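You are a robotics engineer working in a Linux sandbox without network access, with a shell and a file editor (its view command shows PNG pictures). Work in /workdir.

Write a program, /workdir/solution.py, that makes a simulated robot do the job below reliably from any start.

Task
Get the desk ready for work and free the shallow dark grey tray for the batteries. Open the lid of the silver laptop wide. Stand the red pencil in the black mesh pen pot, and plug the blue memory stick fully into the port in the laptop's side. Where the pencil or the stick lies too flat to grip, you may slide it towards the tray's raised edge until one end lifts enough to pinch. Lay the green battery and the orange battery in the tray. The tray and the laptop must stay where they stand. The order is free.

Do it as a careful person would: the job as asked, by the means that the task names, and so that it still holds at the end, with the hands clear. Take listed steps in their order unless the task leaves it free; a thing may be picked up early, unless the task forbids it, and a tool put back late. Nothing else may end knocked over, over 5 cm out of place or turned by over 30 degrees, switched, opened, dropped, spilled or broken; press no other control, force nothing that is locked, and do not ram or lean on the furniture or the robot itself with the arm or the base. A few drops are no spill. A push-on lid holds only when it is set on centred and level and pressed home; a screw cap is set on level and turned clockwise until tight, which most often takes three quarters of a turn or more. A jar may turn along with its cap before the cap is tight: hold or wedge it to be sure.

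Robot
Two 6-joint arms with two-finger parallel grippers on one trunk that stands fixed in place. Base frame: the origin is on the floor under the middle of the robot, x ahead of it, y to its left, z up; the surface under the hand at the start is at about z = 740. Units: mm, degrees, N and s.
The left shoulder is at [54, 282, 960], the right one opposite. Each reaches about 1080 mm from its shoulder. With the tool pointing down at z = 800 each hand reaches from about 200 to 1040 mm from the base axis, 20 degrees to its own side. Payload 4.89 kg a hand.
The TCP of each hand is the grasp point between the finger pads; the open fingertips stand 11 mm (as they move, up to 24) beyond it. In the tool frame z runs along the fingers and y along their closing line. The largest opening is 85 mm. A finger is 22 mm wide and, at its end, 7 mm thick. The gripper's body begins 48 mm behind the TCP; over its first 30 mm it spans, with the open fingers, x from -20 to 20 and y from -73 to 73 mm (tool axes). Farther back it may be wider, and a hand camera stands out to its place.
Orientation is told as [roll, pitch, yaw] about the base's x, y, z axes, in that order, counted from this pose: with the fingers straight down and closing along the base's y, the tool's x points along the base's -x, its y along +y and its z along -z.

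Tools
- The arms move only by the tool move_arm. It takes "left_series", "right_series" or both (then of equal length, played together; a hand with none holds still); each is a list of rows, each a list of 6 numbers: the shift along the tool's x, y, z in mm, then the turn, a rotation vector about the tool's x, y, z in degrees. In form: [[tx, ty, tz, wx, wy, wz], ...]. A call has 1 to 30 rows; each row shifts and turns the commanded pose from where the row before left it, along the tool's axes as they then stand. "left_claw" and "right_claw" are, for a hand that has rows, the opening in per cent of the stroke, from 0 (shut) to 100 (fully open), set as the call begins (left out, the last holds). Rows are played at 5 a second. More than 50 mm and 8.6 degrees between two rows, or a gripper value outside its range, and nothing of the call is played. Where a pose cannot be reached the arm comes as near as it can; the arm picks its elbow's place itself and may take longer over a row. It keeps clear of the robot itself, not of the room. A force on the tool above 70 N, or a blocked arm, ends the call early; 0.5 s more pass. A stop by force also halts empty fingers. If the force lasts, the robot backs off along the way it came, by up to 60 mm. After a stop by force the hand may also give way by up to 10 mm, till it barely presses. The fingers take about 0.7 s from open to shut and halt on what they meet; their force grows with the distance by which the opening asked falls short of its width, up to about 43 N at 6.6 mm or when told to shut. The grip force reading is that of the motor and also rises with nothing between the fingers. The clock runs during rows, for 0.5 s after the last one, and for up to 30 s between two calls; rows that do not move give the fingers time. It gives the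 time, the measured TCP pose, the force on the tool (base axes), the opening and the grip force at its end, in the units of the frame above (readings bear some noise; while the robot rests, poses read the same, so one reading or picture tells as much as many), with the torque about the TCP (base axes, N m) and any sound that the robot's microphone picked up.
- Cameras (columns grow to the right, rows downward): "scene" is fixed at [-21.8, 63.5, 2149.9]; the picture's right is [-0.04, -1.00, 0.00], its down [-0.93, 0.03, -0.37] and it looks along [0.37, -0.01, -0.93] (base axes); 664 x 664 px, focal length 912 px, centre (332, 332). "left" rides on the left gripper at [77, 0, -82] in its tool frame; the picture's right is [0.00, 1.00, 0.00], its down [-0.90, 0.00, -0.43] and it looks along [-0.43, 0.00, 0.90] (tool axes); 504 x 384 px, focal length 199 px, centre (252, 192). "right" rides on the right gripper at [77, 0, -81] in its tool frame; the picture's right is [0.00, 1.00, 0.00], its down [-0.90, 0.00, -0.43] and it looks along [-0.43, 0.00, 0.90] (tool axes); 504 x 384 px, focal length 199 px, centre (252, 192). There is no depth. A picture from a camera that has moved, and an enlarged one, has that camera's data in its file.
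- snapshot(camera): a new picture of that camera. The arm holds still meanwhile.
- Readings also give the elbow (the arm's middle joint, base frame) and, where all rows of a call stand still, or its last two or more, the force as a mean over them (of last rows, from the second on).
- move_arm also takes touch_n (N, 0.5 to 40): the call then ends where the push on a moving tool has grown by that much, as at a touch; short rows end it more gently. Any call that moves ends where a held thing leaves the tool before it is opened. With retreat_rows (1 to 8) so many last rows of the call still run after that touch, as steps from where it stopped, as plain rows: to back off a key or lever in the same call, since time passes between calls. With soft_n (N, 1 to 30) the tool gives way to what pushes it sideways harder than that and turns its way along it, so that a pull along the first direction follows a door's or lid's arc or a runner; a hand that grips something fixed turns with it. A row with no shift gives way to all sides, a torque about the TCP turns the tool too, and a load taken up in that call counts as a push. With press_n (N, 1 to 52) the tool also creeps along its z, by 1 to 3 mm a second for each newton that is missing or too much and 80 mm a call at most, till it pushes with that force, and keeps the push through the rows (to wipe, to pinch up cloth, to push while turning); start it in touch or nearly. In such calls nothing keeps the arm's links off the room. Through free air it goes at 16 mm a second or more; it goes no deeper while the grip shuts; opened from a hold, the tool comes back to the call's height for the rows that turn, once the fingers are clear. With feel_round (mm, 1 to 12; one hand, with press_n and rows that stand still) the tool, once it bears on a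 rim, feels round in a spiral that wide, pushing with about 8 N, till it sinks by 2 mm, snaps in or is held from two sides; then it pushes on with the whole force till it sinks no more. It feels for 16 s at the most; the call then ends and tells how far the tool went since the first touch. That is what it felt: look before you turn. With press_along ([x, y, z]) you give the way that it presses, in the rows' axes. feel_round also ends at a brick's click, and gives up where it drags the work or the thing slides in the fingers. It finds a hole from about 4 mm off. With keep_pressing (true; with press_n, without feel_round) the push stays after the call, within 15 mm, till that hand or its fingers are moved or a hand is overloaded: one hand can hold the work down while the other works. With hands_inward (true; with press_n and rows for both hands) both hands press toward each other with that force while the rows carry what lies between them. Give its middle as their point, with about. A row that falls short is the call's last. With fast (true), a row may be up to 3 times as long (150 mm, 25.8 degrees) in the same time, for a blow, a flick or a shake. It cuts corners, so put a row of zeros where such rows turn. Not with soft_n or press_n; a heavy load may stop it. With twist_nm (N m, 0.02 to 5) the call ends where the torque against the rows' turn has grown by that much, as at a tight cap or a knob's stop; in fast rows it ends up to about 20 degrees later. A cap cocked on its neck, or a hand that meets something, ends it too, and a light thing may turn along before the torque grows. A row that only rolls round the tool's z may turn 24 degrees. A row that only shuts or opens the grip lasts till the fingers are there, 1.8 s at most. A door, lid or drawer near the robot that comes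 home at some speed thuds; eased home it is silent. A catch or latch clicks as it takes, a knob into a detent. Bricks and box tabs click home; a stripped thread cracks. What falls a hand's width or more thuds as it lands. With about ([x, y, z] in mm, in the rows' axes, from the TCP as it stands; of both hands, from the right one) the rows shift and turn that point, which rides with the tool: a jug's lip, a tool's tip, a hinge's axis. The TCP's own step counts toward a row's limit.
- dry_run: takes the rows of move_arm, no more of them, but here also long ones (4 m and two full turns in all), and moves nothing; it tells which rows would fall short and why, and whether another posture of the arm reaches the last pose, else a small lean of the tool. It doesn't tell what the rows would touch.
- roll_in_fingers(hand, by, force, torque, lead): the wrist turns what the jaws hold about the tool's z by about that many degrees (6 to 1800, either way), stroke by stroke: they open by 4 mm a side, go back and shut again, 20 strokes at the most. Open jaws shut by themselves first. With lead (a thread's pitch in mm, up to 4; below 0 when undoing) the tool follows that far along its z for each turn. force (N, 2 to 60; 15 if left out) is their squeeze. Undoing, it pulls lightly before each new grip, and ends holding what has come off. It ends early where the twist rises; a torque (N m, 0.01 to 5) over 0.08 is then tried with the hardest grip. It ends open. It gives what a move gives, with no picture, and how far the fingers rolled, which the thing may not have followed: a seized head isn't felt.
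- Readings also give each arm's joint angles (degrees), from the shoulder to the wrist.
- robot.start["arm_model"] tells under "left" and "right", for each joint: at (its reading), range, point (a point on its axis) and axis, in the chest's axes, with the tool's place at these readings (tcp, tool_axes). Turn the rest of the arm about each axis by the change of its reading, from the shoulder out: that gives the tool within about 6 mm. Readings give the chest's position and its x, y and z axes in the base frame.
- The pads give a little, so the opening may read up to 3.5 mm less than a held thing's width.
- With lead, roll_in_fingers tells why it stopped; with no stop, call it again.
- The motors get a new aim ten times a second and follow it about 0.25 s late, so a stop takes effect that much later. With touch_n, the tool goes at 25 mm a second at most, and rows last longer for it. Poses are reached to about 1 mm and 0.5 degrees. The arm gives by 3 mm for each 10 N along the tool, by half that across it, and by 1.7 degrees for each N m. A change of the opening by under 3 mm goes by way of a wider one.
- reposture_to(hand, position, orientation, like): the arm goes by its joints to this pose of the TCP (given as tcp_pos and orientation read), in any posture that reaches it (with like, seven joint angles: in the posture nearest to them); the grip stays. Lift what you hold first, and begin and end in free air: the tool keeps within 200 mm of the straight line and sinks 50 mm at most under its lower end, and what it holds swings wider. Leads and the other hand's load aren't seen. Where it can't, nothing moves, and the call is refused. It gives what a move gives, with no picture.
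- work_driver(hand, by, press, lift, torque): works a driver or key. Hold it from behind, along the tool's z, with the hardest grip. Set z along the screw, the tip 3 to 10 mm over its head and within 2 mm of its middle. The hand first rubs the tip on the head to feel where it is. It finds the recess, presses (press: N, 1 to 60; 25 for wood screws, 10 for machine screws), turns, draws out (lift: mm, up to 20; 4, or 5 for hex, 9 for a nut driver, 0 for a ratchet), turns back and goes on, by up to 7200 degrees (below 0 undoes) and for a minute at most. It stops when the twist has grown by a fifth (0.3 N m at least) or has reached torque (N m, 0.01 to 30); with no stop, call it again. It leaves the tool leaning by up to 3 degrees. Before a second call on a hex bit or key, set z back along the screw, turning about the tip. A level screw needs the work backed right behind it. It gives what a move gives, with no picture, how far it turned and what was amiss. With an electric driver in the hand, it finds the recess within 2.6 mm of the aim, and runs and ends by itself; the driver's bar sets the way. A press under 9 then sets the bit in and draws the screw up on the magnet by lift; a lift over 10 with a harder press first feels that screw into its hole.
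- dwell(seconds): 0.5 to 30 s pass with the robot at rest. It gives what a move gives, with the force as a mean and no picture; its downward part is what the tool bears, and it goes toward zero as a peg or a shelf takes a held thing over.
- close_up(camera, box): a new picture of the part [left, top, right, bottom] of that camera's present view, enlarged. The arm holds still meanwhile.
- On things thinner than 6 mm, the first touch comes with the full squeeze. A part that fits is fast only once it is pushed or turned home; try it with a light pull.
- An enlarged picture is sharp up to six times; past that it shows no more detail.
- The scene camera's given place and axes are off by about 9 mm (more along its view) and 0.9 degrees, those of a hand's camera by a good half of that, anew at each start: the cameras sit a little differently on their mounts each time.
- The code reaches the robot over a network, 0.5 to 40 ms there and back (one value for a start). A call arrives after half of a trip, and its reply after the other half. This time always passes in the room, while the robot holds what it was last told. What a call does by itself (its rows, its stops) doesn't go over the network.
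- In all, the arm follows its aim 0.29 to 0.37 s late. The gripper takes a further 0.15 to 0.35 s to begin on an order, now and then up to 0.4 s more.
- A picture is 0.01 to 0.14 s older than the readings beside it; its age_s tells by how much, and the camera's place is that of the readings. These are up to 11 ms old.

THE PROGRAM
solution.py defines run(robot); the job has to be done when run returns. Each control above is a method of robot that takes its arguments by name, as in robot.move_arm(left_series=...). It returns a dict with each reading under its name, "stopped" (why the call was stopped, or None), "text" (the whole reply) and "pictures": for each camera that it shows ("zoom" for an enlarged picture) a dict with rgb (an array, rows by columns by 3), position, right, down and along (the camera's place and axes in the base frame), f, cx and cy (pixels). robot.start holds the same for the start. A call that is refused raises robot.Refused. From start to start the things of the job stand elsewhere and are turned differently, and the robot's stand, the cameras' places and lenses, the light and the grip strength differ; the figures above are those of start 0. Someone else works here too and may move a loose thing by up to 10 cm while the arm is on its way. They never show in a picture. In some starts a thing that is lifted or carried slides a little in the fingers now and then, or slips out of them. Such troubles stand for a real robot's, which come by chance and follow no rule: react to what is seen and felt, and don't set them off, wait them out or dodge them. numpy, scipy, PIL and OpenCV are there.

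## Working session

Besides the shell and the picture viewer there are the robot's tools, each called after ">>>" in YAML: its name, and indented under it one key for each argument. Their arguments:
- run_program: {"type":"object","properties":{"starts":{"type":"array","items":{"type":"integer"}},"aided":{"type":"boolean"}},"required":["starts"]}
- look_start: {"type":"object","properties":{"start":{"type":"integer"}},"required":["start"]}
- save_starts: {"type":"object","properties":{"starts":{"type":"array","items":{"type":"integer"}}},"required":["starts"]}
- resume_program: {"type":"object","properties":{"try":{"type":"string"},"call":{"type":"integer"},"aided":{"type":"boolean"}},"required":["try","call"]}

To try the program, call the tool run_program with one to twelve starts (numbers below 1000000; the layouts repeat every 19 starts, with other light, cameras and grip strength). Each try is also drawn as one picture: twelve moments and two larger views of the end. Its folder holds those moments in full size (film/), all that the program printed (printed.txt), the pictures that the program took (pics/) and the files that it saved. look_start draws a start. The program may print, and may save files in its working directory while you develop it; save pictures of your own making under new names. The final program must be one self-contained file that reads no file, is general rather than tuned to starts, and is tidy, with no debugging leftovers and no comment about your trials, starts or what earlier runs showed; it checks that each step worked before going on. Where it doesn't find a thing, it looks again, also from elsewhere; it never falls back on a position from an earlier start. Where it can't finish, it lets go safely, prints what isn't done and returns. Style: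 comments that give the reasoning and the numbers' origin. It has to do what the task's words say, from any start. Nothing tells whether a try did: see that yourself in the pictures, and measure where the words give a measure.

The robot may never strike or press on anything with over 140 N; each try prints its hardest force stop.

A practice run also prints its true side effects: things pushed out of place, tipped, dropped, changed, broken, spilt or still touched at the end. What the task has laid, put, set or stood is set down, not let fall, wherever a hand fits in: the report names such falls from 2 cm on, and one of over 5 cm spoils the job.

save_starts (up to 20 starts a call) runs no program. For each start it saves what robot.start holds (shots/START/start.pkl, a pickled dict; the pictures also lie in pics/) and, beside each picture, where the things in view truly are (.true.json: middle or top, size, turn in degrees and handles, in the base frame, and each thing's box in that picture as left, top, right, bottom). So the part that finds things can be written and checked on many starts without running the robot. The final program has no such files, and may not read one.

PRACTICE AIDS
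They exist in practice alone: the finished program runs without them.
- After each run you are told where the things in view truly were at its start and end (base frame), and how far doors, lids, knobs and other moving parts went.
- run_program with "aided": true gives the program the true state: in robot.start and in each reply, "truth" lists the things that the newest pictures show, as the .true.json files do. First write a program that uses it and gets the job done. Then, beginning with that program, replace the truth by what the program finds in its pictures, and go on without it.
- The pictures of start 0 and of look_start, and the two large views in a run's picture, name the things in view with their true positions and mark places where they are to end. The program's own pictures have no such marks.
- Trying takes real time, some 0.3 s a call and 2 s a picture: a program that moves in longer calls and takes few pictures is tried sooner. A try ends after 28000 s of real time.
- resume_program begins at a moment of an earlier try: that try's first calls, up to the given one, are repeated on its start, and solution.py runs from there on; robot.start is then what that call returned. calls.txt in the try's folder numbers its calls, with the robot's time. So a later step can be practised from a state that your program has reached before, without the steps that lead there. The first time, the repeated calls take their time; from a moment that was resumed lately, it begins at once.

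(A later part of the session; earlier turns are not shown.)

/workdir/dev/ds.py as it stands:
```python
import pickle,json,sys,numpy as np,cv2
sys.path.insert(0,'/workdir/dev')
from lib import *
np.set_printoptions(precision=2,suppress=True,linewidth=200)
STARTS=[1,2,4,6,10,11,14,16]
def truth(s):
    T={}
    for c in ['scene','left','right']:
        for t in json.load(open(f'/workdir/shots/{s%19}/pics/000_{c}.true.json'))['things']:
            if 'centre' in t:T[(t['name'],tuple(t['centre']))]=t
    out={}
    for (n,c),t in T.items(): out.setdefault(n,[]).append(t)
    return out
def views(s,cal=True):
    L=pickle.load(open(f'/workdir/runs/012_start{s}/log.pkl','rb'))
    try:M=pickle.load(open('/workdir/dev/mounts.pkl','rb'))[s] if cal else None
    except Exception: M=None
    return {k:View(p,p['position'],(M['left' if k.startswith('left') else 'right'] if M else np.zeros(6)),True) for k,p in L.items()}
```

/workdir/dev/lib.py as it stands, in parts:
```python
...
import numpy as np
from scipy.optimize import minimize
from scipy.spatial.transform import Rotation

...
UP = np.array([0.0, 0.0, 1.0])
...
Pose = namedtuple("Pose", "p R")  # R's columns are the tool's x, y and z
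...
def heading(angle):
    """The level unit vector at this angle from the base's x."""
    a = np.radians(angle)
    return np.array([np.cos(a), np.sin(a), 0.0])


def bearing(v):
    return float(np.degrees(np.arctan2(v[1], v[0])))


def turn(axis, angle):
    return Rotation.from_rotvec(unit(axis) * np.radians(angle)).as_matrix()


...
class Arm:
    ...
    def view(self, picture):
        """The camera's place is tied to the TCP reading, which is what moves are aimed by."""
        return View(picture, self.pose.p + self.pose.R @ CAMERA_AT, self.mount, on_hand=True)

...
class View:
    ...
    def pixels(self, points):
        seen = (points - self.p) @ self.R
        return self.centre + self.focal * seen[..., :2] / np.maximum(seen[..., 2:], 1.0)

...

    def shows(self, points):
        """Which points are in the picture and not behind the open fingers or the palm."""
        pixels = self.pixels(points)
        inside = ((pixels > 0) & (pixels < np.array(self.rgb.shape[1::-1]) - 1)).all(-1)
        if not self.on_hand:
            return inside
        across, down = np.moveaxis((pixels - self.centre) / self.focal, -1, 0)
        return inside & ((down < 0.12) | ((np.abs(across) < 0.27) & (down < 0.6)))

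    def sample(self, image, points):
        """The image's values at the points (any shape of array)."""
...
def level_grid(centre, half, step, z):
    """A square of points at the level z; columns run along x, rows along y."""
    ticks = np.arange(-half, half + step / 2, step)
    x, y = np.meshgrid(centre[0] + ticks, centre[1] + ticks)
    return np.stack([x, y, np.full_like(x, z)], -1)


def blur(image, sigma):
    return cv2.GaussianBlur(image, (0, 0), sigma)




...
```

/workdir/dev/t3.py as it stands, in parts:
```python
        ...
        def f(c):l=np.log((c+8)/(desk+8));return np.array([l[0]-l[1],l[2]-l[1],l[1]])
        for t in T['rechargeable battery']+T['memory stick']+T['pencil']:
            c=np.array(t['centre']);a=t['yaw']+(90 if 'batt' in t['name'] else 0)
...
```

View /workdir/pics/a.png

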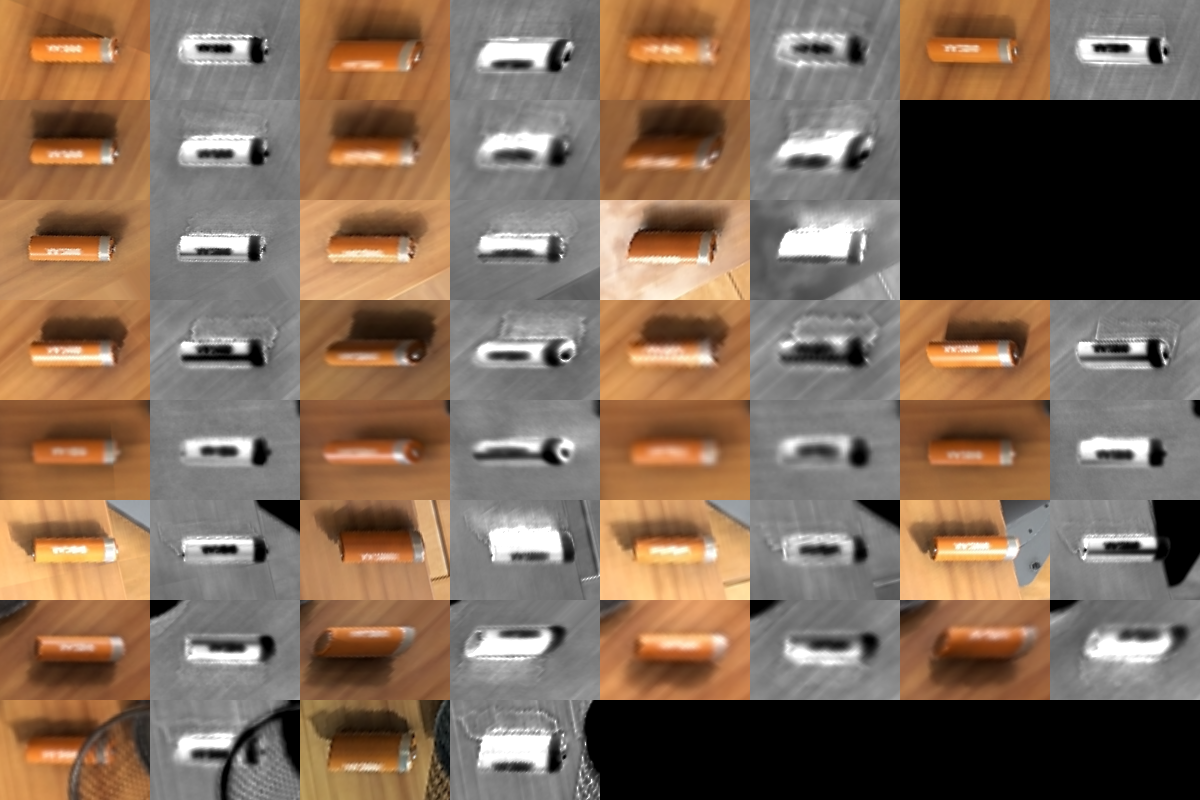

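```bash
cd /workdir/dev && cat > p3_bars.py <<'E'


# ----------------------------------------------------------- finding things

def search(score, guesses, spread, rounds=10):
    """The best of the guesses, improved by trying ever closer about the best few."""
    random = np.random.default_rng(0)
    for shrink in 0.7 ** np.arange(rounds):
        best = guesses[np.argsort(-score(guesses))[:30]]
        tries = np.repeat(best, 15, axis=0)
        guesses = np.vstack([best, tries + shrink * spread * random.normal(size=tries.shape)])
    found = guesses[np.argsort(-score(guesses))[:10]]
    found = found[(np.abs(found - found[0]) <= spread).all(1)].mean(0)
    return found, float(score(found[None])[0])


def lattice(*ticks):
    """All combinations of the given values, one to a row."""
    return np.stack(np.meshgrid(*ticks, indexing="ij"), -1).reshape(-1, len(ticks))


def placed(points, guesses):
    """Flat points (rows of x, y) as they lie for each guess of x, y and yaw."""
    yaw = np.radians(guesses[:, 2:3])
    x, y = points[..., 0], points[..., 1]
    return np.stack([guesses[:, :1] + x * np.cos(yaw) - y * np.sin(yaw),
                     guesses[:, 1:2] + x * np.sin(yaw) + y * np.cos(yaw)], -1)


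def ramp(values, low, high):
    return np.clip((values - low) / (high - low), 0, 1)


def surroundings(values, step):
    """The median over about 60 mm, more than any of the small things covers."""
    coarse = cv2.resize(values, None, fx=step / 4, fy=step / 4, interpolation=cv2.INTER_AREA)
    return cv2.resize(median_filter(coarse, 15, mode="nearest"), values.shape[::-1])


# The four small things are bars, painted over one stretch and bare metal over
# the next. Stretches count from the bar's middle towards the metal end. All
# sizes in this file were measured in the hand cameras' pictures.
Kind = namedtuple("Kind", "name colour length width height paint metal")
GREEN = Kind("green battery", "green", 50.0, 14.0, 14.0, (-25.0, 17.5), (18.0, 24.0))
ORANGE = Kind("orange battery", "orange", 50.0, 14.0, 14.0, (-25.0, 17.5), (18.0, 24.0))
PENCIL = Kind("pencil", "red", 172.0, 7.5, 7.5, (-73.0, 62.0), (63.0, 76.0))
STICK = Kind("memory stick", "blue", 42.0, 17.0, 7.0, (-21.0, 11.0), (12.0, 20.0))
BARS = (GREEN, ORANGE, PENCIL, STICK)


def paint_map(logs, colour, step):
    """How surely each place has this colour, from 0 to 1.

    Ratios of the channels don't change with shade or exposure. As logarithms
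    of red and blue over green, wood is (0.4, -0.5), the green paint
    (-0.6, -0.55), the blue (-0.55, 0.3), the red (0.9, -0.2) and the orange
    (0.6, -0.9). Orange is so near to wood that it is judged against the
    surroundings, by a mix of the two in which the grain cancels.
    """
    red, blue = logs[..., 0] - logs[..., 1], logs[..., 2] - logs[..., 1]
    if colour == "green":
        return ramp(np.minimum(-red, -blue), 0.05, 0.35)
    if colour == "blue":
        return ramp(np.minimum(blue - red, 3 * blue + 0.3), 0.25, 0.65)
    if colour == "red":
        return ramp(np.minimum(red + blue, red - 0.2), 0.1, 0.45)
    warmth = red / 2 - blue
    wood = np.maximum(surroundings(warmth, step), 0.5)
    return ramp(warmth - wood, 0.05, 0.25) * ramp(red, 0.05, 0.2) * ramp(-blue, 0.4, 0.55)


def fit_bar(view, kind, frame, reach):
    """The bar that lies in the frame's x-y plane within reach of its origin.

    Gives the bar's pose and a score: 1 where the paint fills the template and
    ends at its edge, about 0 where there is no such bar. Lettering and glare
    hide paint, so bright spots inside count for part.
    """
    step = 0.5 if reach < 40 else 1.0
    half = reach + kind.length / 2 + 15
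    flat = level_grid((0, 0), half, step, 0.0) @ frame.R.T + frame.p
    logs = np.log(blur(view.sample(view.rgb, flat), 0.6) + 8)
    shown = view.shows(flat, beside_fingers=True).astype(np.float32)
    paint = paint_map(logs, kind.colour, step) * shown
    shine = ramp(logs[..., 2] - surroundings(logs[..., 2], step), 0.1, 0.5) * shown
    maps = np.dstack([blur(one, 1.0 / step) for one in
                      (paint, np.maximum(paint, 0.6 * shine), shine * (1 - paint), shown)])

    (tail, head), side = kind.paint, kind.width / 2
    stations, lanes = np.linspace(tail + 1, head - 1, 16), np.linspace(1 - side, side - 1, 5)
    inside = lattice(stations, lanes)
    beside = lattice(stations, [-side - 2, side + 2])
    ends = lattice([tail - 5, tail - 2, head + 2, head + 5], lanes[1:-1])
    caps = lattice([tail + 1, tail + 4, head - 1, head - 4], lanes[1:-1])
    metal = lattice(np.linspace(*kind.metal, 3), lanes[1:-1])

    def read(points, guesses, layer):
        cells = np.clip(np.rint((placed(points, guesses) + half) / step), 0, len(maps) - 1)
        return maps[cells[..., 1].astype(int), cells[..., 0].astype(int), layer]

    def score(guesses):
        seen = np.maximum(read(inside, guesses, 3).mean(1), 0.7)
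        painted = read(inside, guesses, 0).reshape(-1, len(stations), len(lanes)).max(2).mean(1)
        body = read(inside, guesses, 1).mean(1) - read(beside, guesses, 0).mean(1)
        length = read(caps, guesses, 0).mean(1) - read(ends, guesses, 0).mean(1)
        shape = 0.6 * body / seen + 0.2 * length + 0.2 * read(metal, guesses, 2).mean(1)
        return shape * ramp(painted / seen, 0.1, 0.7)

    # Only patches of paint about as wide as the bar are worth trying.
    stride = int(3 / step)
    blobs = (blur(paint, side / step) - blur(paint, 3 * side / step))[::stride, ::stride]
    rows, columns = np.unravel_index(np.argsort(-blobs, None)[:400], blobs.shape)
    guesses = lattice(np.arange(len(rows)), np.arange(0, 360, 6))
    spots = 3.0 * np.column_stack([columns, rows])[guesses[:, 0]] - half
    guesses = np.column_stack([spots, guesses[:, 1]])
    guesses[:, :2] = placed(np.array([[-(tail + head) / 2, 0.0]]), guesses)[:, 0]
    (x, y, yaw), quality = search(score, guesses, np.array([2.0, 2.0, 3.0]))
    return Pose(frame.p + frame.R @ [x, y, 0.0], frame.R @ turn(UP, yaw)), quality
E
python - <<'E'
import re
s=open('p1_core.py').read()
s=s.replace("from scipy.optimize import minimize\n","from scipy.ndimage import median_filter\n")
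s=s.replace('''    def shows(self, points):
        """Which points are in the picture and not behind the open fingers or the palm."""''','''    def shows(self, points, beside_fingers=False):
        """Which points are in the picture and not behind the open fingers or the palm."""''')
s=s.replace("        if not self.on_hand:\n            return inside","        if beside_fingers or not self.on_hand:\n            return inside")
open('p1_core.py','w').write(s)
E
cat p[0-9]_*.py > lib.py
cat > t5.py <<'E'
from ds import *
import time
for s in STARTS:
    V=views(s);T=truth(s)
    for k in ('rightpan','right0','right2'):
        v=V[k];out=[];t0=time.time()
        for kind,t in zip(BARS,T['rechargeable battery']+T['pencil']+T['memory stick']):
            c=np.array(t['centre']);a=t['yaw']+{'g':90,'o':90,'p':180,'m':0}[kind.name[0]]
            pose,q=fit_bar(v,kind,Pose(np.array([470,-170,c[2]]),np.eye(3)),300)
            e=(pose.p-c)@turn(UP,a);da=(bearing(pose.R[:,0])-a+180)%360-180
            # best false
            keep=v.rgb.copy();P=c+lattice([-kind.length/2-6,kind.length/2+8],[-kind.width/2-5,kind.width/2+5],[0])@turn(UP,a).T
            cv2.fillConvexPoly(v.rgb,cv2.convexHull(v.pixels(P).astype('i4')),(170,115,68))
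            _,qf=fit_bar(v,kind,Pose(np.array([470,-170,c[2]]),np.eye(3)),300);v.rgb=keep
            out.append(f'{kind.name[0]} {q:.2f}/{qf:.2f} {e[0]:5.1f} {e[1]:5.1f} {da:4.0f}'+('  |' if v.shows(c) else ' x|'))
        print(f'{s:2d} {k[5:]:3s}',*out,round((time.time()-t0)/8,2))
E
python t5.py
```

```text
 1 pan g 0.80/0.00   2.0   1.2    1  | o 0.56/0.36  -3.2  -2.6   -1  | p 0.87/0.00   2.5   0.9   -0  | m 0.84/0.00  -1.1   0.2   -0  | 1.46
 1 0   g 0.78/0.00   2.1   1.1    1  | o 0.57/0.46  -4.2  -4.3    4  | p 0.78/0.00   2.6   1.1   -0  | m 0.75/0.00  -1.0   0.2   -0  | 1.42
 1 2   g 0.71/0.00   6.6   0.9    1  | o 0.64/0.50  -3.2   2.7   -1  | p 0.34/0.00   5.7   0.9   -0  | m 0.67/0.00  -1.9   0.9    1  | 1.58
 2 pan g 0.77/0.00  -1.5  -0.1   -1  | o 0.55/0.14  -1.8  -3.3    3  | p 0.86/0.00   0.5   0.4   -0  | m 0.74/0.00  -1.1  -0.2    0  | 1.21
 2 0   g 0.78/0.00  -1.0  -0.3   -3  | o 0.55/0.29  -2.2  -3.9   -1  | p 0.76/0.00   0.5   0.2    0  | m 0.57/0.00  -1.6  -1.1   -1  | 1.23
 2 2   g 0.72/0.00  -4.9  -0.5    1  | o 0.62/0.42  -2.0  -0.4    3  | p 0.86/0.00   0.5   0.3   -0  | m 0.69/0.00  -1.3   0.0   -1  | 0.92
 4 pan g 0.77/0.00  -2.8  -1.7   -1  | o 0.60/0.04  -3.6  -3.6    6  | p 0.86/0.01   0.2  -1.2    1  | m 0.84/0.00  -0.8   1.1   -0  | 1.06
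 4 0   g 0.78/0.00  -2.0  -1.9    1  | o 0.60/0.23  -3.1  -3.7    1  | p 0.82/0.25  -0.1  -1.8    1  | m 0.75/0.00  -1.2   1.2    0  | 0.95
 4 2   g 0.76/0.00  -4.0  -1.9   -0  | o 0.43/0.43 401.5 -89.0   -2 x| p 0.61/0.20 -26.7  -2.8    2  | m 0.73/0.00  -3.2   2.4    2  | 0.96
 6 pan g 0.70/0.00  -1.1  -1.7   -3  | o 0.56/0.25  -3.3  -1.6    6  | p 0.81/0.00   0.7   1.0   -0  | m 0.60/0.00  -1.4   0.1   -1  | 1.2
 6 0   g 0.58/0.00  -1.0  -1.7   -3  | o 0.45/0.38  -3.9  -2.3    6  | p 0.72/0.00   1.2   0.6   -0  | m 0.49/0.00  -1.8   2.0    5  | 1.19
 6 2   g 0.00/0.00  59.4 -267.3   58 x| o 0.55/0.39  -3.3  -3.0    5  | p 0.81/0.02   2.0   0.7   -0  | m 0.52/0.00   0.5  -0.1   -0  | 1.21
10 pan g 0.75/0.00  -2.4  -1.1    0  | o 0.57/0.09  -0.5  -0.2    2  | p 0.85/0.00   0.5  -0.4    0  | m 0.77/0.00   0.5   0.1   -0  | 1.0
10 0   g 0.48/0.00  -1.9  -0.7    3  | o 0.61/0.29  -2.5  -1.9    1  | p 0.77/0.00   1.5  -0.2    0  | m 0.62/0.00   0.2   0.9    1  | 0.95
10 2   g 0.78/0.00  -3.7   0.5   -1  | o 0.55/0.51  -0.5   1.2    3  | p 0.65/0.00  -9.6   1.3  180  | m 0.70/0.00  -1.9   1.8   -0  | 0.61
11 pan g 0.72/0.00   1.5   0.7    1  | o 0.61/0.11  -0.7  -0.5    2  | p 0.79/0.00  -0.7   0.7   -2  | m 0.66/0.00  -1.5   0.0   -1  | 0.63
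11 0   g 0.68/0.00   2.4   0.6    3  | o 0.52/0.13  -0.8  -3.2    8  | p 0.71/0.00  -0.1   1.0   -2  | m 0.51/0.00  -1.8   1.8    7  | 0.63
11 2   g 0.72/0.00   0.5  -0.3    0  | o 0.56/0.29   1.3   2.2  -17  | p 0.15/0.00  25.5   2.3   -2 x| m 0.57/0.00  -0.0   0.3    3  | 0.67
14 pan g 0.83/0.00   0.4   0.5   -0  | o 0.68/0.11   2.4   1.7   -2  | p 0.84/0.00  -2.3  -2.2    0  | m 0.73/0.00  -0.1  -0.9   -0  | 0.66
14 0   g 0.75/0.00   1.6  -0.0   -1  | o 0.66/0.25   2.1   1.7   -1  | p 0.75/0.00  -2.5  -1.9    0  | m 0.60/0.00  -2.0  -1.0    0  | 0.62
14 2   g 0.82/0.00   1.6  -0.4   -0  | o 0.70/0.42   3.6  -1.9   -3  | p 0.75/0.01  -1.8  -1.2    0  | m 0.62/0.00  -1.3  -0.2   -1  | 0.65
16 pan g 0.80/0.00  -2.2   1.6    2  | o 0.48/0.41  -3.4  -1.8   12  | p 0.82/0.00   0.6   1.4    1  | m 0.72/0.00  -0.6  -0.2    2  | 0.72
16 0   g 0.74/0.00  -2.1   1.8    2  | o 0.57/0.41  -5.1  -7.3  -12  | p 0.76/0.00   1.1   1.2    1  | m 0.56/0.00  -2.5   0.9    7  | 0.77
16 2   g 0.00/0.00 402.5 -52.0  164 x| o 0.41/0.41 -199.7 -401.6 -106 x| p 0.67/0.05 -10.1   1.6 -180  | m 0.65/0.00  -1.4   0.9    0  | 0.72
```

```bash
cd /workdir/dev && cat > t6.py <<'E'
from ds import *
rows=[]
for s,k in ((1,'right0'),(16,'rightpan'),(10,'right2')):
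    v=views(s)[k]
    G=level_grid([470,-170],250,1,747);im=v.sample(v.rgb,G);logs=np.log(blur(im,.6)+8)
    p=paint_map(logs,'orange',1.);w=(logs[...,0]-logs[...,1])/2-(logs[...,2]-logs[...,1])
    rows.append(np.hstack([im,np.dstack([p*255]*3),np.dstack([(w*200).clip(0,255)]*3)]))
cv2.imwrite('../pics/a.png',np.vstack(rows)[...,::-1].astype('u1'))
E
python t6.py
```

```text
(no output)
```

View /workdir/pics/a.png

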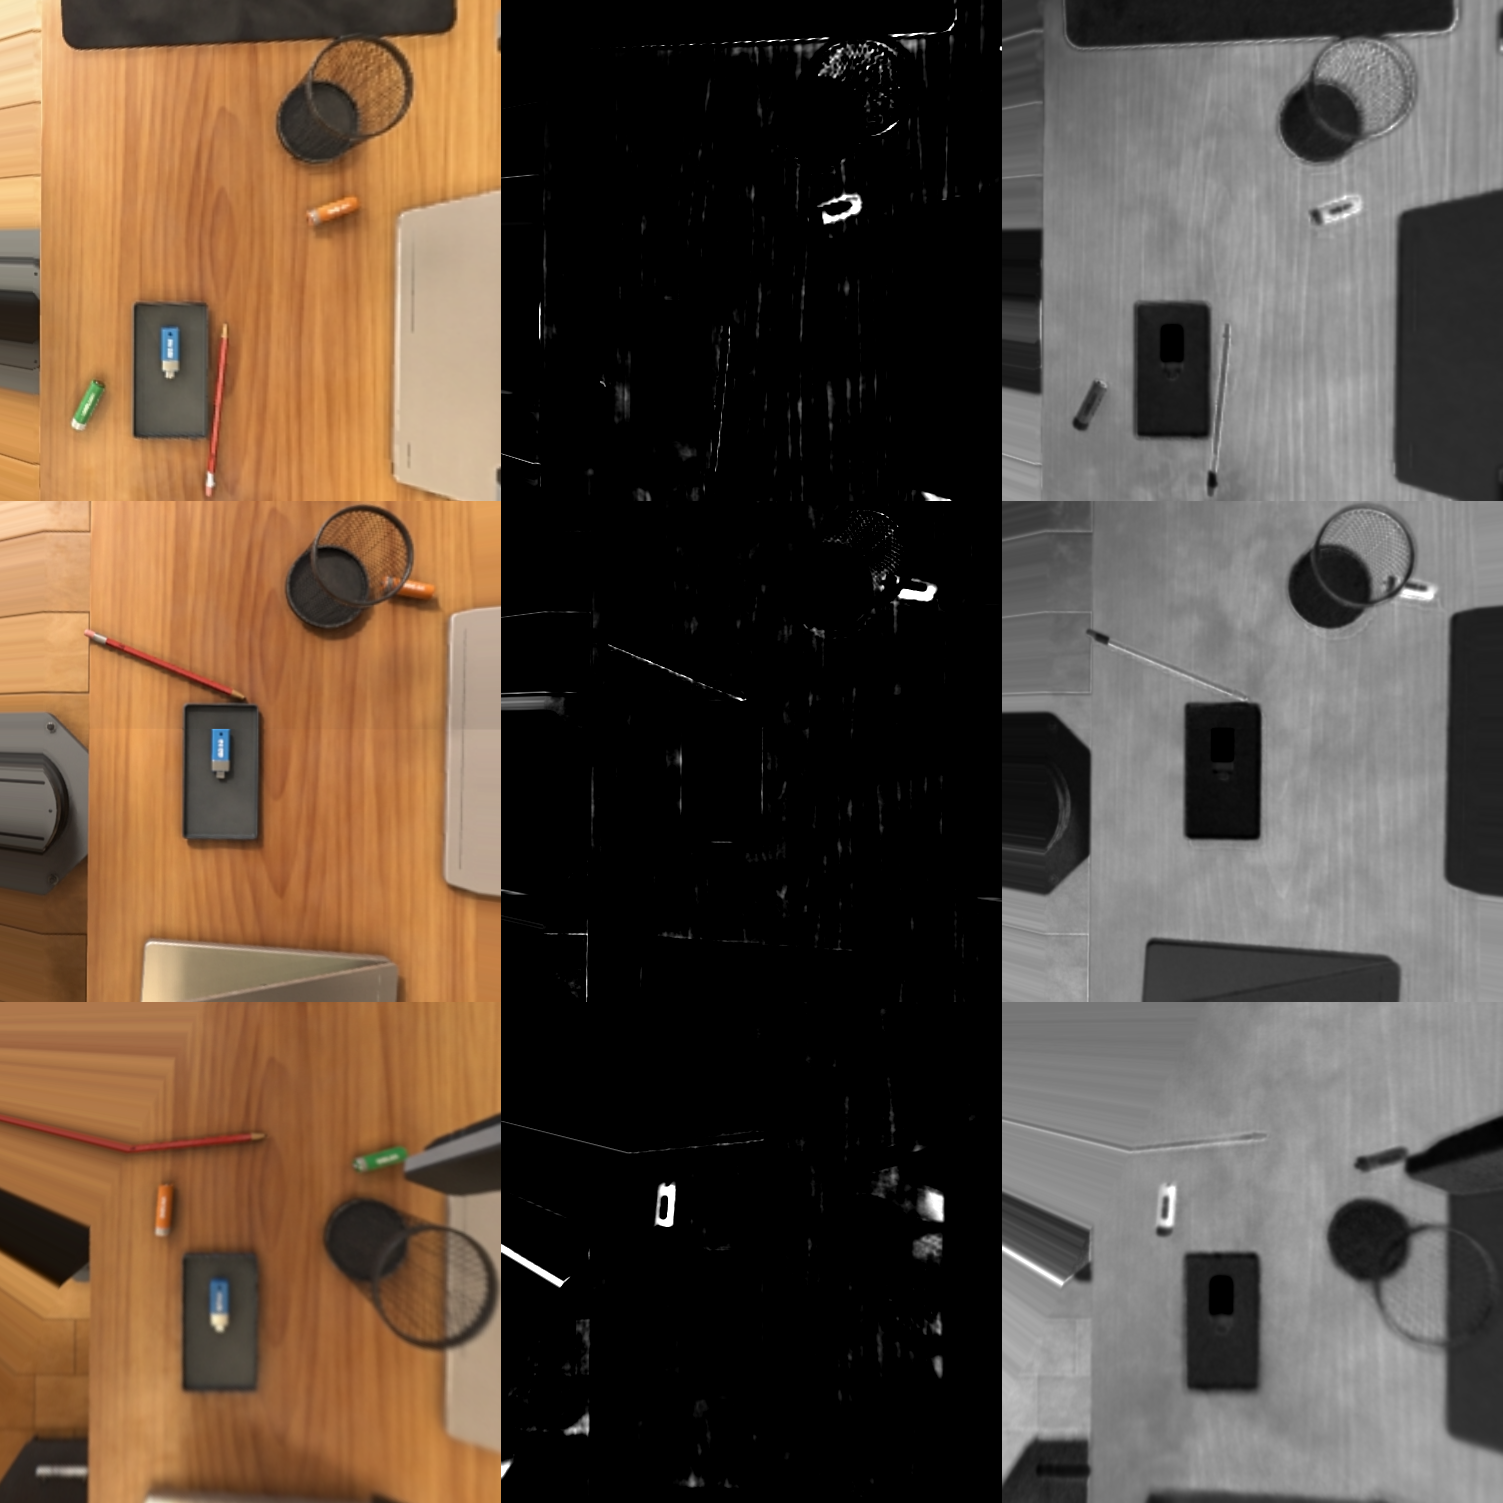

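```bash
cd /workdir/dev && python - <<'E'
s=open('p3_bars.py').read()
s=s.replace('''    wood = np.maximum(surroundings(warmth, step), 0.5)
    return ramp(warmth - wood, 0.05, 0.25) * ramp(red, 0.05, 0.2) * ramp(-blue, 0.4, 0.55)
''','''    wooden = warmth > 0.4
    usual = np.median(warmth[wooden]) if wooden.mean() > 0.2 else 0.7
    wood = surroundings(np.where(wooden, warmth, usual), step)
    return ramp(warmth - wood, 0.08, 0.3) * ramp(red, 0.05, 0.2) * ramp(-blue, 0.4, 0.55)
''')
s=s.replace('''    maps = np.dstack([blur(one, 1.0 / step) for one in
                      (paint, np.maximum(paint, 0.6 * shine), shine * (1 - paint), shown)])
''','''    brush = cv2.getStructuringElement(cv2.MORPH_ELLIPSE, (int(10 / step) | 1,) * 2)
    filled = cv2.morphologyEx(paint, cv2.MORPH_CLOSE, brush)
    maps = np.dstack([blur(one, 1.0 / step) for one in
                      (filled, np.maximum(filled, 0.8 * shine), shine * (1 - paint), shown)])
''')
s=s.replace("blobs = (blur(paint, side / step) - blur(paint, 3 * side / step))","blobs = (blur(filled, side / step) - blur(filled, 3 * side / step))")
open('p3_bars.py','w').write(s)
E
cat p[0-9]_*.py > lib.py; python t5.py
```

```text
 1 pan g 0.84/0.00   2.1   1.1    1  | o 0.62/0.07  -2.7  -1.3   -1  | p 0.87/0.00   2.6   0.8   -0  | m 0.90/0.00  -0.6   0.5   -0  | 0.86
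 1 0   g 0.83/0.00   2.1   1.2    1  | o 0.56/0.31  -4.3  -4.1    4  | p 0.80/0.00   2.6   1.1   -0  | m 0.84/0.00  -1.3   0.7    1  | 0.65
 1 2   g 0.77/0.00   6.7   0.9    1  | o 0.59/0.39  -2.9   1.9   -0  | p 0.38/0.00   5.6   0.9   -0  | m 0.78/0.00  -1.7   0.9    2  | 0.72
 2 pan g 0.78/0.00  -0.9  -0.3   -3  | o 0.54/0.06  -2.0  -1.8   -1  | p 0.86/0.00   0.5   0.4   -0  | m 0.79/0.00  -0.8  -0.3    2  | 0.64
 2 0   g 0.81/0.00  -1.0  -0.3   -3  | o 0.56/0.19  -2.4  -3.8   -0  | p 0.77/0.00   0.5   0.2    0  | m 0.65/0.00  -1.9   1.1    5  | 0.64
 2 2   g 0.71/0.00  -3.5  -0.6   -3  | o 0.68/0.37  -2.0  -0.4    3  | p 0.87/0.00   0.5   0.3   -0  | m 0.75/0.00  -1.2   0.1   -2  | 0.66
 4 pan g 0.77/0.00  -2.1  -1.6   -1  | o 0.63/0.00  -2.8  -2.5    2  | p 0.86/0.03   0.4  -1.1    1  | m 0.88/0.00  -0.7   1.3   -1  | 0.84
 4 0   g 0.81/0.00  -1.9  -2.0    1  | o 0.60/0.27  -3.2  -3.5    2  | p 0.83/0.29  -0.1  -1.8    2  | m 0.81/0.00  -1.0   1.4    0  | 0.75
 4 2   g 0.74/0.00  -3.3  -2.2   -0  | o 0.15/0.15  84.3 -164.7  -79 x| p 0.65/0.25 -26.7  -2.8    2  | m 0.82/0.00  -3.3   2.3    1  | 0.94
 6 pan g 0.77/0.00  -1.1  -1.7   -3  | o 0.58/0.35  -3.3  -1.5    6  | p 0.81/0.00   0.8   0.9   -0  | m 0.65/0.00  -1.3   0.6    1  | 0.73
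 6 0   g 0.62/0.00  -1.0  -1.7   -3  | o 0.40/0.31  -3.4  -1.5    6  | p 0.72/0.00   1.2   0.7   -0  | m 0.59/0.00  -2.0   1.9    5  | 0.72
 6 2   g 0.00/0.00  59.4 -267.3   58 x| o 0.58/0.35  -2.5  -2.2    6  | p 0.82/0.04   1.9   0.7   -0  | m 0.57/0.00  -2.4  -0.2   -1  | 0.77
10 pan g 0.81/0.00  -2.2  -1.2   -1  | o 0.65/0.01  -0.3  -0.1    1  | p 0.85/0.00   0.6  -0.4    0  | m 0.85/0.00   0.3   0.7    1  | 0.69
10 0   g 0.52/0.00  -1.9  -0.7    3  | o 0.61/0.06  -2.0  -1.4    3  | p 0.77/0.00   1.5  -0.1    0  | m 0.69/0.00  -0.7   1.2    3  | 0.73
10 2   g 0.81/0.00  -3.2   0.7    2  | o 0.65/0.28  -0.3   0.9    3  | p 0.65/0.00  -9.6   1.3  180  | m 0.77/0.00  -1.6   1.8    1  | 0.64
11 pan g 0.73/0.00   2.3   0.9    2  | o 0.70/0.09  -0.8  -0.8    2  | p 0.79/0.00  -0.7   0.7   -2  | m 0.70/0.00  -0.9   0.7    1  | 0.66
11 0   g 0.70/0.00   2.4   0.8    3  | o 0.55/0.07  -1.0  -2.2    4  | p 0.71/0.00   0.0   1.0   -2  | m 0.60/0.00  -2.4   1.7    7  | 0.63
11 2   g 0.72/0.00   1.4  -0.4    1  | o 0.67/0.28  -0.6   0.6   -2  | p 0.16/0.00  25.4   2.3   -2 x| m 0.61/0.00  -0.1   0.3    4  | 0.61
14 pan g 0.87/0.00   0.4   0.5   -1  | o 0.74/0.00   2.8   1.1   -1  | p 0.83/0.00  -2.3  -2.2    0  | m 0.79/0.00   0.1  -0.4    1  | 0.62
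14 0   g 0.78/0.00   1.6  -0.1   -1  | o 0.66/0.23   2.9   1.1   -1  | p 0.75/0.00  -2.4  -2.0    0  | m 0.69/0.00  -2.0  -1.0    0  | 0.66
14 2   g 0.85/0.00   1.8  -0.7   -2  | o 0.75/0.21   3.5  -2.5   -2  | p 0.71/0.02  -1.5  -1.1    0  | m 0.71/0.00  -1.6   0.4   -1  | 0.63
16 pan g 0.82/0.00  -2.1   1.6    2  | o 0.49/0.02  -3.6  -0.8    9  | p 0.82/0.00   0.6   1.4    1  | m 0.78/0.00  -0.6  -0.2    2  | 0.61
16 0   g 0.76/0.00  -1.0   2.3    2  | o 0.56/0.24  -5.3  -6.5   -7  | p 0.76/0.00   1.1   1.2    1  | m 0.65/0.00  -2.9   1.0    5  | 0.61
16 2   g 0.00/0.00 402.5 -52.0  164 x| o 0.31/0.33 -200.2 -401.8 -102 x| p 0.67/0.07 -10.1   1.5 -180  | m 0.72/0.00  -1.4   0.5    1  | 0.62
```

```bash
cd /workdir/dev && cat > t6.py <<'E'
from ds import *
rows=[]
for s,k in ((1,'right0'),(1,'rightpan'),(2,'right0'),(4,'rightpan'),(6,'rightpan'),(6,'right0'),(11,'right0')):
    v=views(s)[k];t=truth(s)['rechargeable battery'][1]
    c=np.array(t['centre']);a=t['yaw']+90
    G=c+np.arange(-45,45,.33)[None,:,None]*heading(a)+np.arange(-25,25,.33)[:,None,None]*heading(a+90)
    im=v.sample(v.rgb,G);logs=np.log(im+8)
    p=paint_map(logs,'orange',.33);w=(logs[...,0]-logs[...,1])/2-(logs[...,2]-logs[...,1])
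    shine = ramp(logs[..., 2] - surroundings(logs[..., 2], .33), 0.1, 0.5)
    row=[im,np.dstack([p*255]*3),np.dstack([(128+(w-np.median(w))*200).clip(0,255)]*3),np.dstack([shine*255]*3),np.dstack([(128+(logs[...,0]-np.median(logs[...,0]))*300).clip(0,255)]*3)]
    for r in row:
        cv2.rectangle(r,(60,54),(212,97),(0,255,255),1)
    rows.append(np.hstack(row))
cv2.imwrite('../pics/a.png',np.vstack(rows)[...,::-1].astype('u1'))
E
python t6.py
```

```text
(no output)
```

View /workdir/pics/a.png

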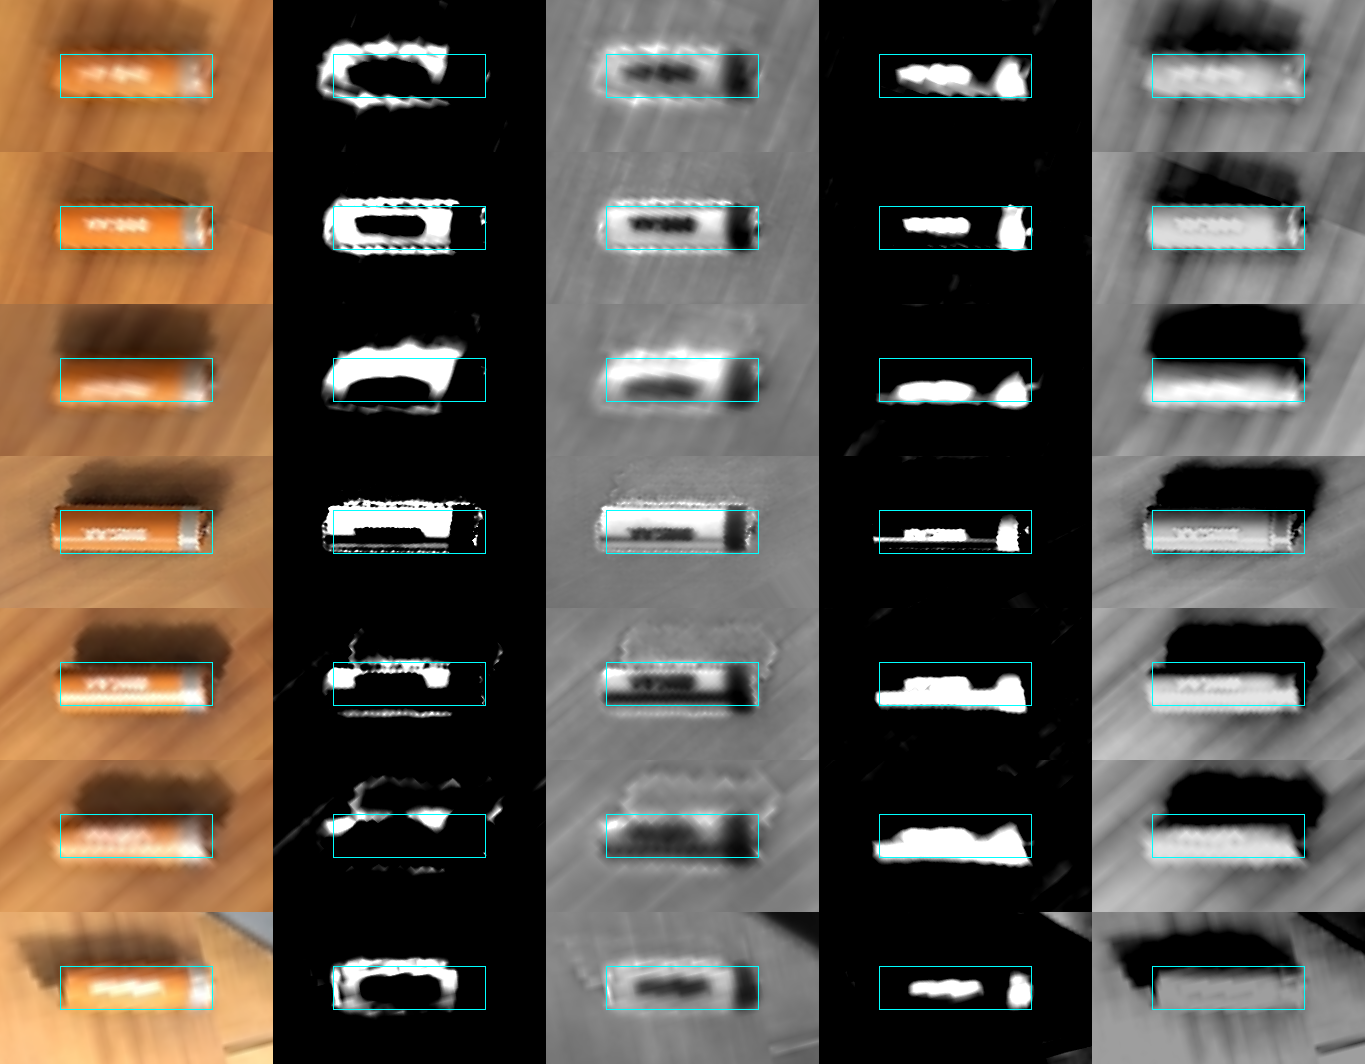

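```bash
cd /workdir && ls runs/007_start0/pics/*.png runs/008_start0/pics/*.png runs/011_start0/pics/*.png | tr '\n' ' '; cat runs/011_start0/solution.py | tail -50
```

```text
runs/007_start0/pics/000_left.png runs/007_start0/pics/000_right.png runs/007_start0/pics/000_scene.png runs/007_start0/pics/004_right.png runs/007_start0/pics/005_scene.png runs/007_start0/pics/009_scene.png runs/007_start0/pics/011_scene.png runs/007_start0/pics/014_scene.png runs/007_start0/pics/016_scene.png runs/007_start0/pics/018_scene.png runs/007_start0/pics/020_scene.png runs/007_start0/pics/022_scene.png runs/007_start0/pics/024_scene.png runs/007_start0/pics/025_right.png runs/007_start0/pics/027_scene.png runs/008_start0/pics/030_scene.png runs/011_start0/pics/068_zoom.png         p,R=s.cp,s.cR;rows=[]
        for q,Q in way:
            q=np.array(q,float);Q=R if Q is None else Q
            w=Rot.from_matrix(R.T@Q).as_rotvec()
            n=max(1,int(np.ceil(max(np.linalg.norm(q-p)/step,np.degrees(np.linalg.norm(w))/turn))))
            d=(q-p)/n
            for i in range(n):
                rows.append(list(R.T@d)+list(np.degrees(w/n)));R=R@Rot.from_rotvec(w/n).as_matrix()
            p=q
        return [[float(v) for v in r] for r in rows],p,R
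    def go(s,*way,claw=None,step=45,turn=8,**kw):
        rows,p,R=s.rows(way,step,turn)
        for i in range(0,len(rows),30):
            a={s.h+'_series':rows[i:i+30]}
            if claw is not None:a[s.h+'_claw']=claw
            rep=s.r.move_arm(**a,**kw);s.take(rep)
            bad=[l for l in rep['text'].split('\n') if 'out of reach' in l]
            if bad: raise SystemExit(bad[0])
            if rep['stopped']:break
        if rep['stopped']: s.cp,s.cR=s.p.copy(),s.R.copy()
        else: s.cp,s.cR=p,R
        if not s.quiet: print(s.h[0],np.round(p,1).tolist(),'d',np.round(s.p-p,1).tolist(),'F',rep[s.h+'_wrist_force'],'w',rep[s.h+'_grip_width'],(rep['stopped'] or '')[:30],rep['time'])
        return rep
def aim(z,x):
    z=np.array(z,float);z/=np.linalg.norm(z);x=np.array(x,float);x-=z*(x@z);x/=np.linalg.norm(x)
    return np.array([x,np.cross(z,x),z]).T
Z=np.array([0,0,1.])
def zoom(robot,A,pt,k):
    M=np.array([[0,1,0],[-.9026,0,-.4305],[-.4305,0,.9026]])
    d=M@(A.R.T@(np.array(pt)-A.p)-[77,0,-82]);u=252+199*d[0]/d[2];v=192+199*d[1]/d[2]
    for kk in k:
        a=float(np.clip(u,252/kk,504-252/kk));b=float(np.clip(v,192/kk,384-192/kk));robot.close_up(camera=A.h,box=[a-252/kk,b-192/kk,a+252/kk,b+192/kk])
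def extra(rep): return [l[:150] for l in rep['text'].split('\n') if not l.startswith(('time','left_','right_','chest','left joints','stopped in'))]
def run(robot):
    rep=robot.dwell(seconds=.5);robot.start.update(rep)
    L=Arm(robot,'left');L.quiet=True
    f=np.array([np.cos(.07),np.sin(.07),0]);n=np.cross(Z,f);port=np.array([478,253.5,746.3])+178*n+40.4*f
    R=L.R;P0=L.p+.2*f-4.1*n+1.45*Z
    def rel(): d=L.p-P0;return np.round([d@f,d@n,d[2]],1).tolist()
    for dx,dz in ((0,0),(0,.8),(0,-.8),(.8,0),(-.8,0),(0,1.5),(0,-1.5),(1.5,0),(-1.5,0),(0,2.3),(2.3,0)):
        P=P0+dx*f+dz*Z
        q=L.p+n*(9-(L.p-P0)@n)
        r=L.go((q,R),step=3);e0=extra(r)
        L.go((P+8.5*n,R),(P+8.5*n,R))
        for i in range(2):
            e=P+8.5*n-L.p
            if abs(e).max()>.25: L.go((L.cp+e,R),(L.cp+e,R))
        a=rel()
        r=L.go((L.cp-13*n,R),step=.8,touch_n=6)
        print('try',dx,dz,e0,a,'->',rel(),L.rep['left_wrist_force'],extra(r))
```

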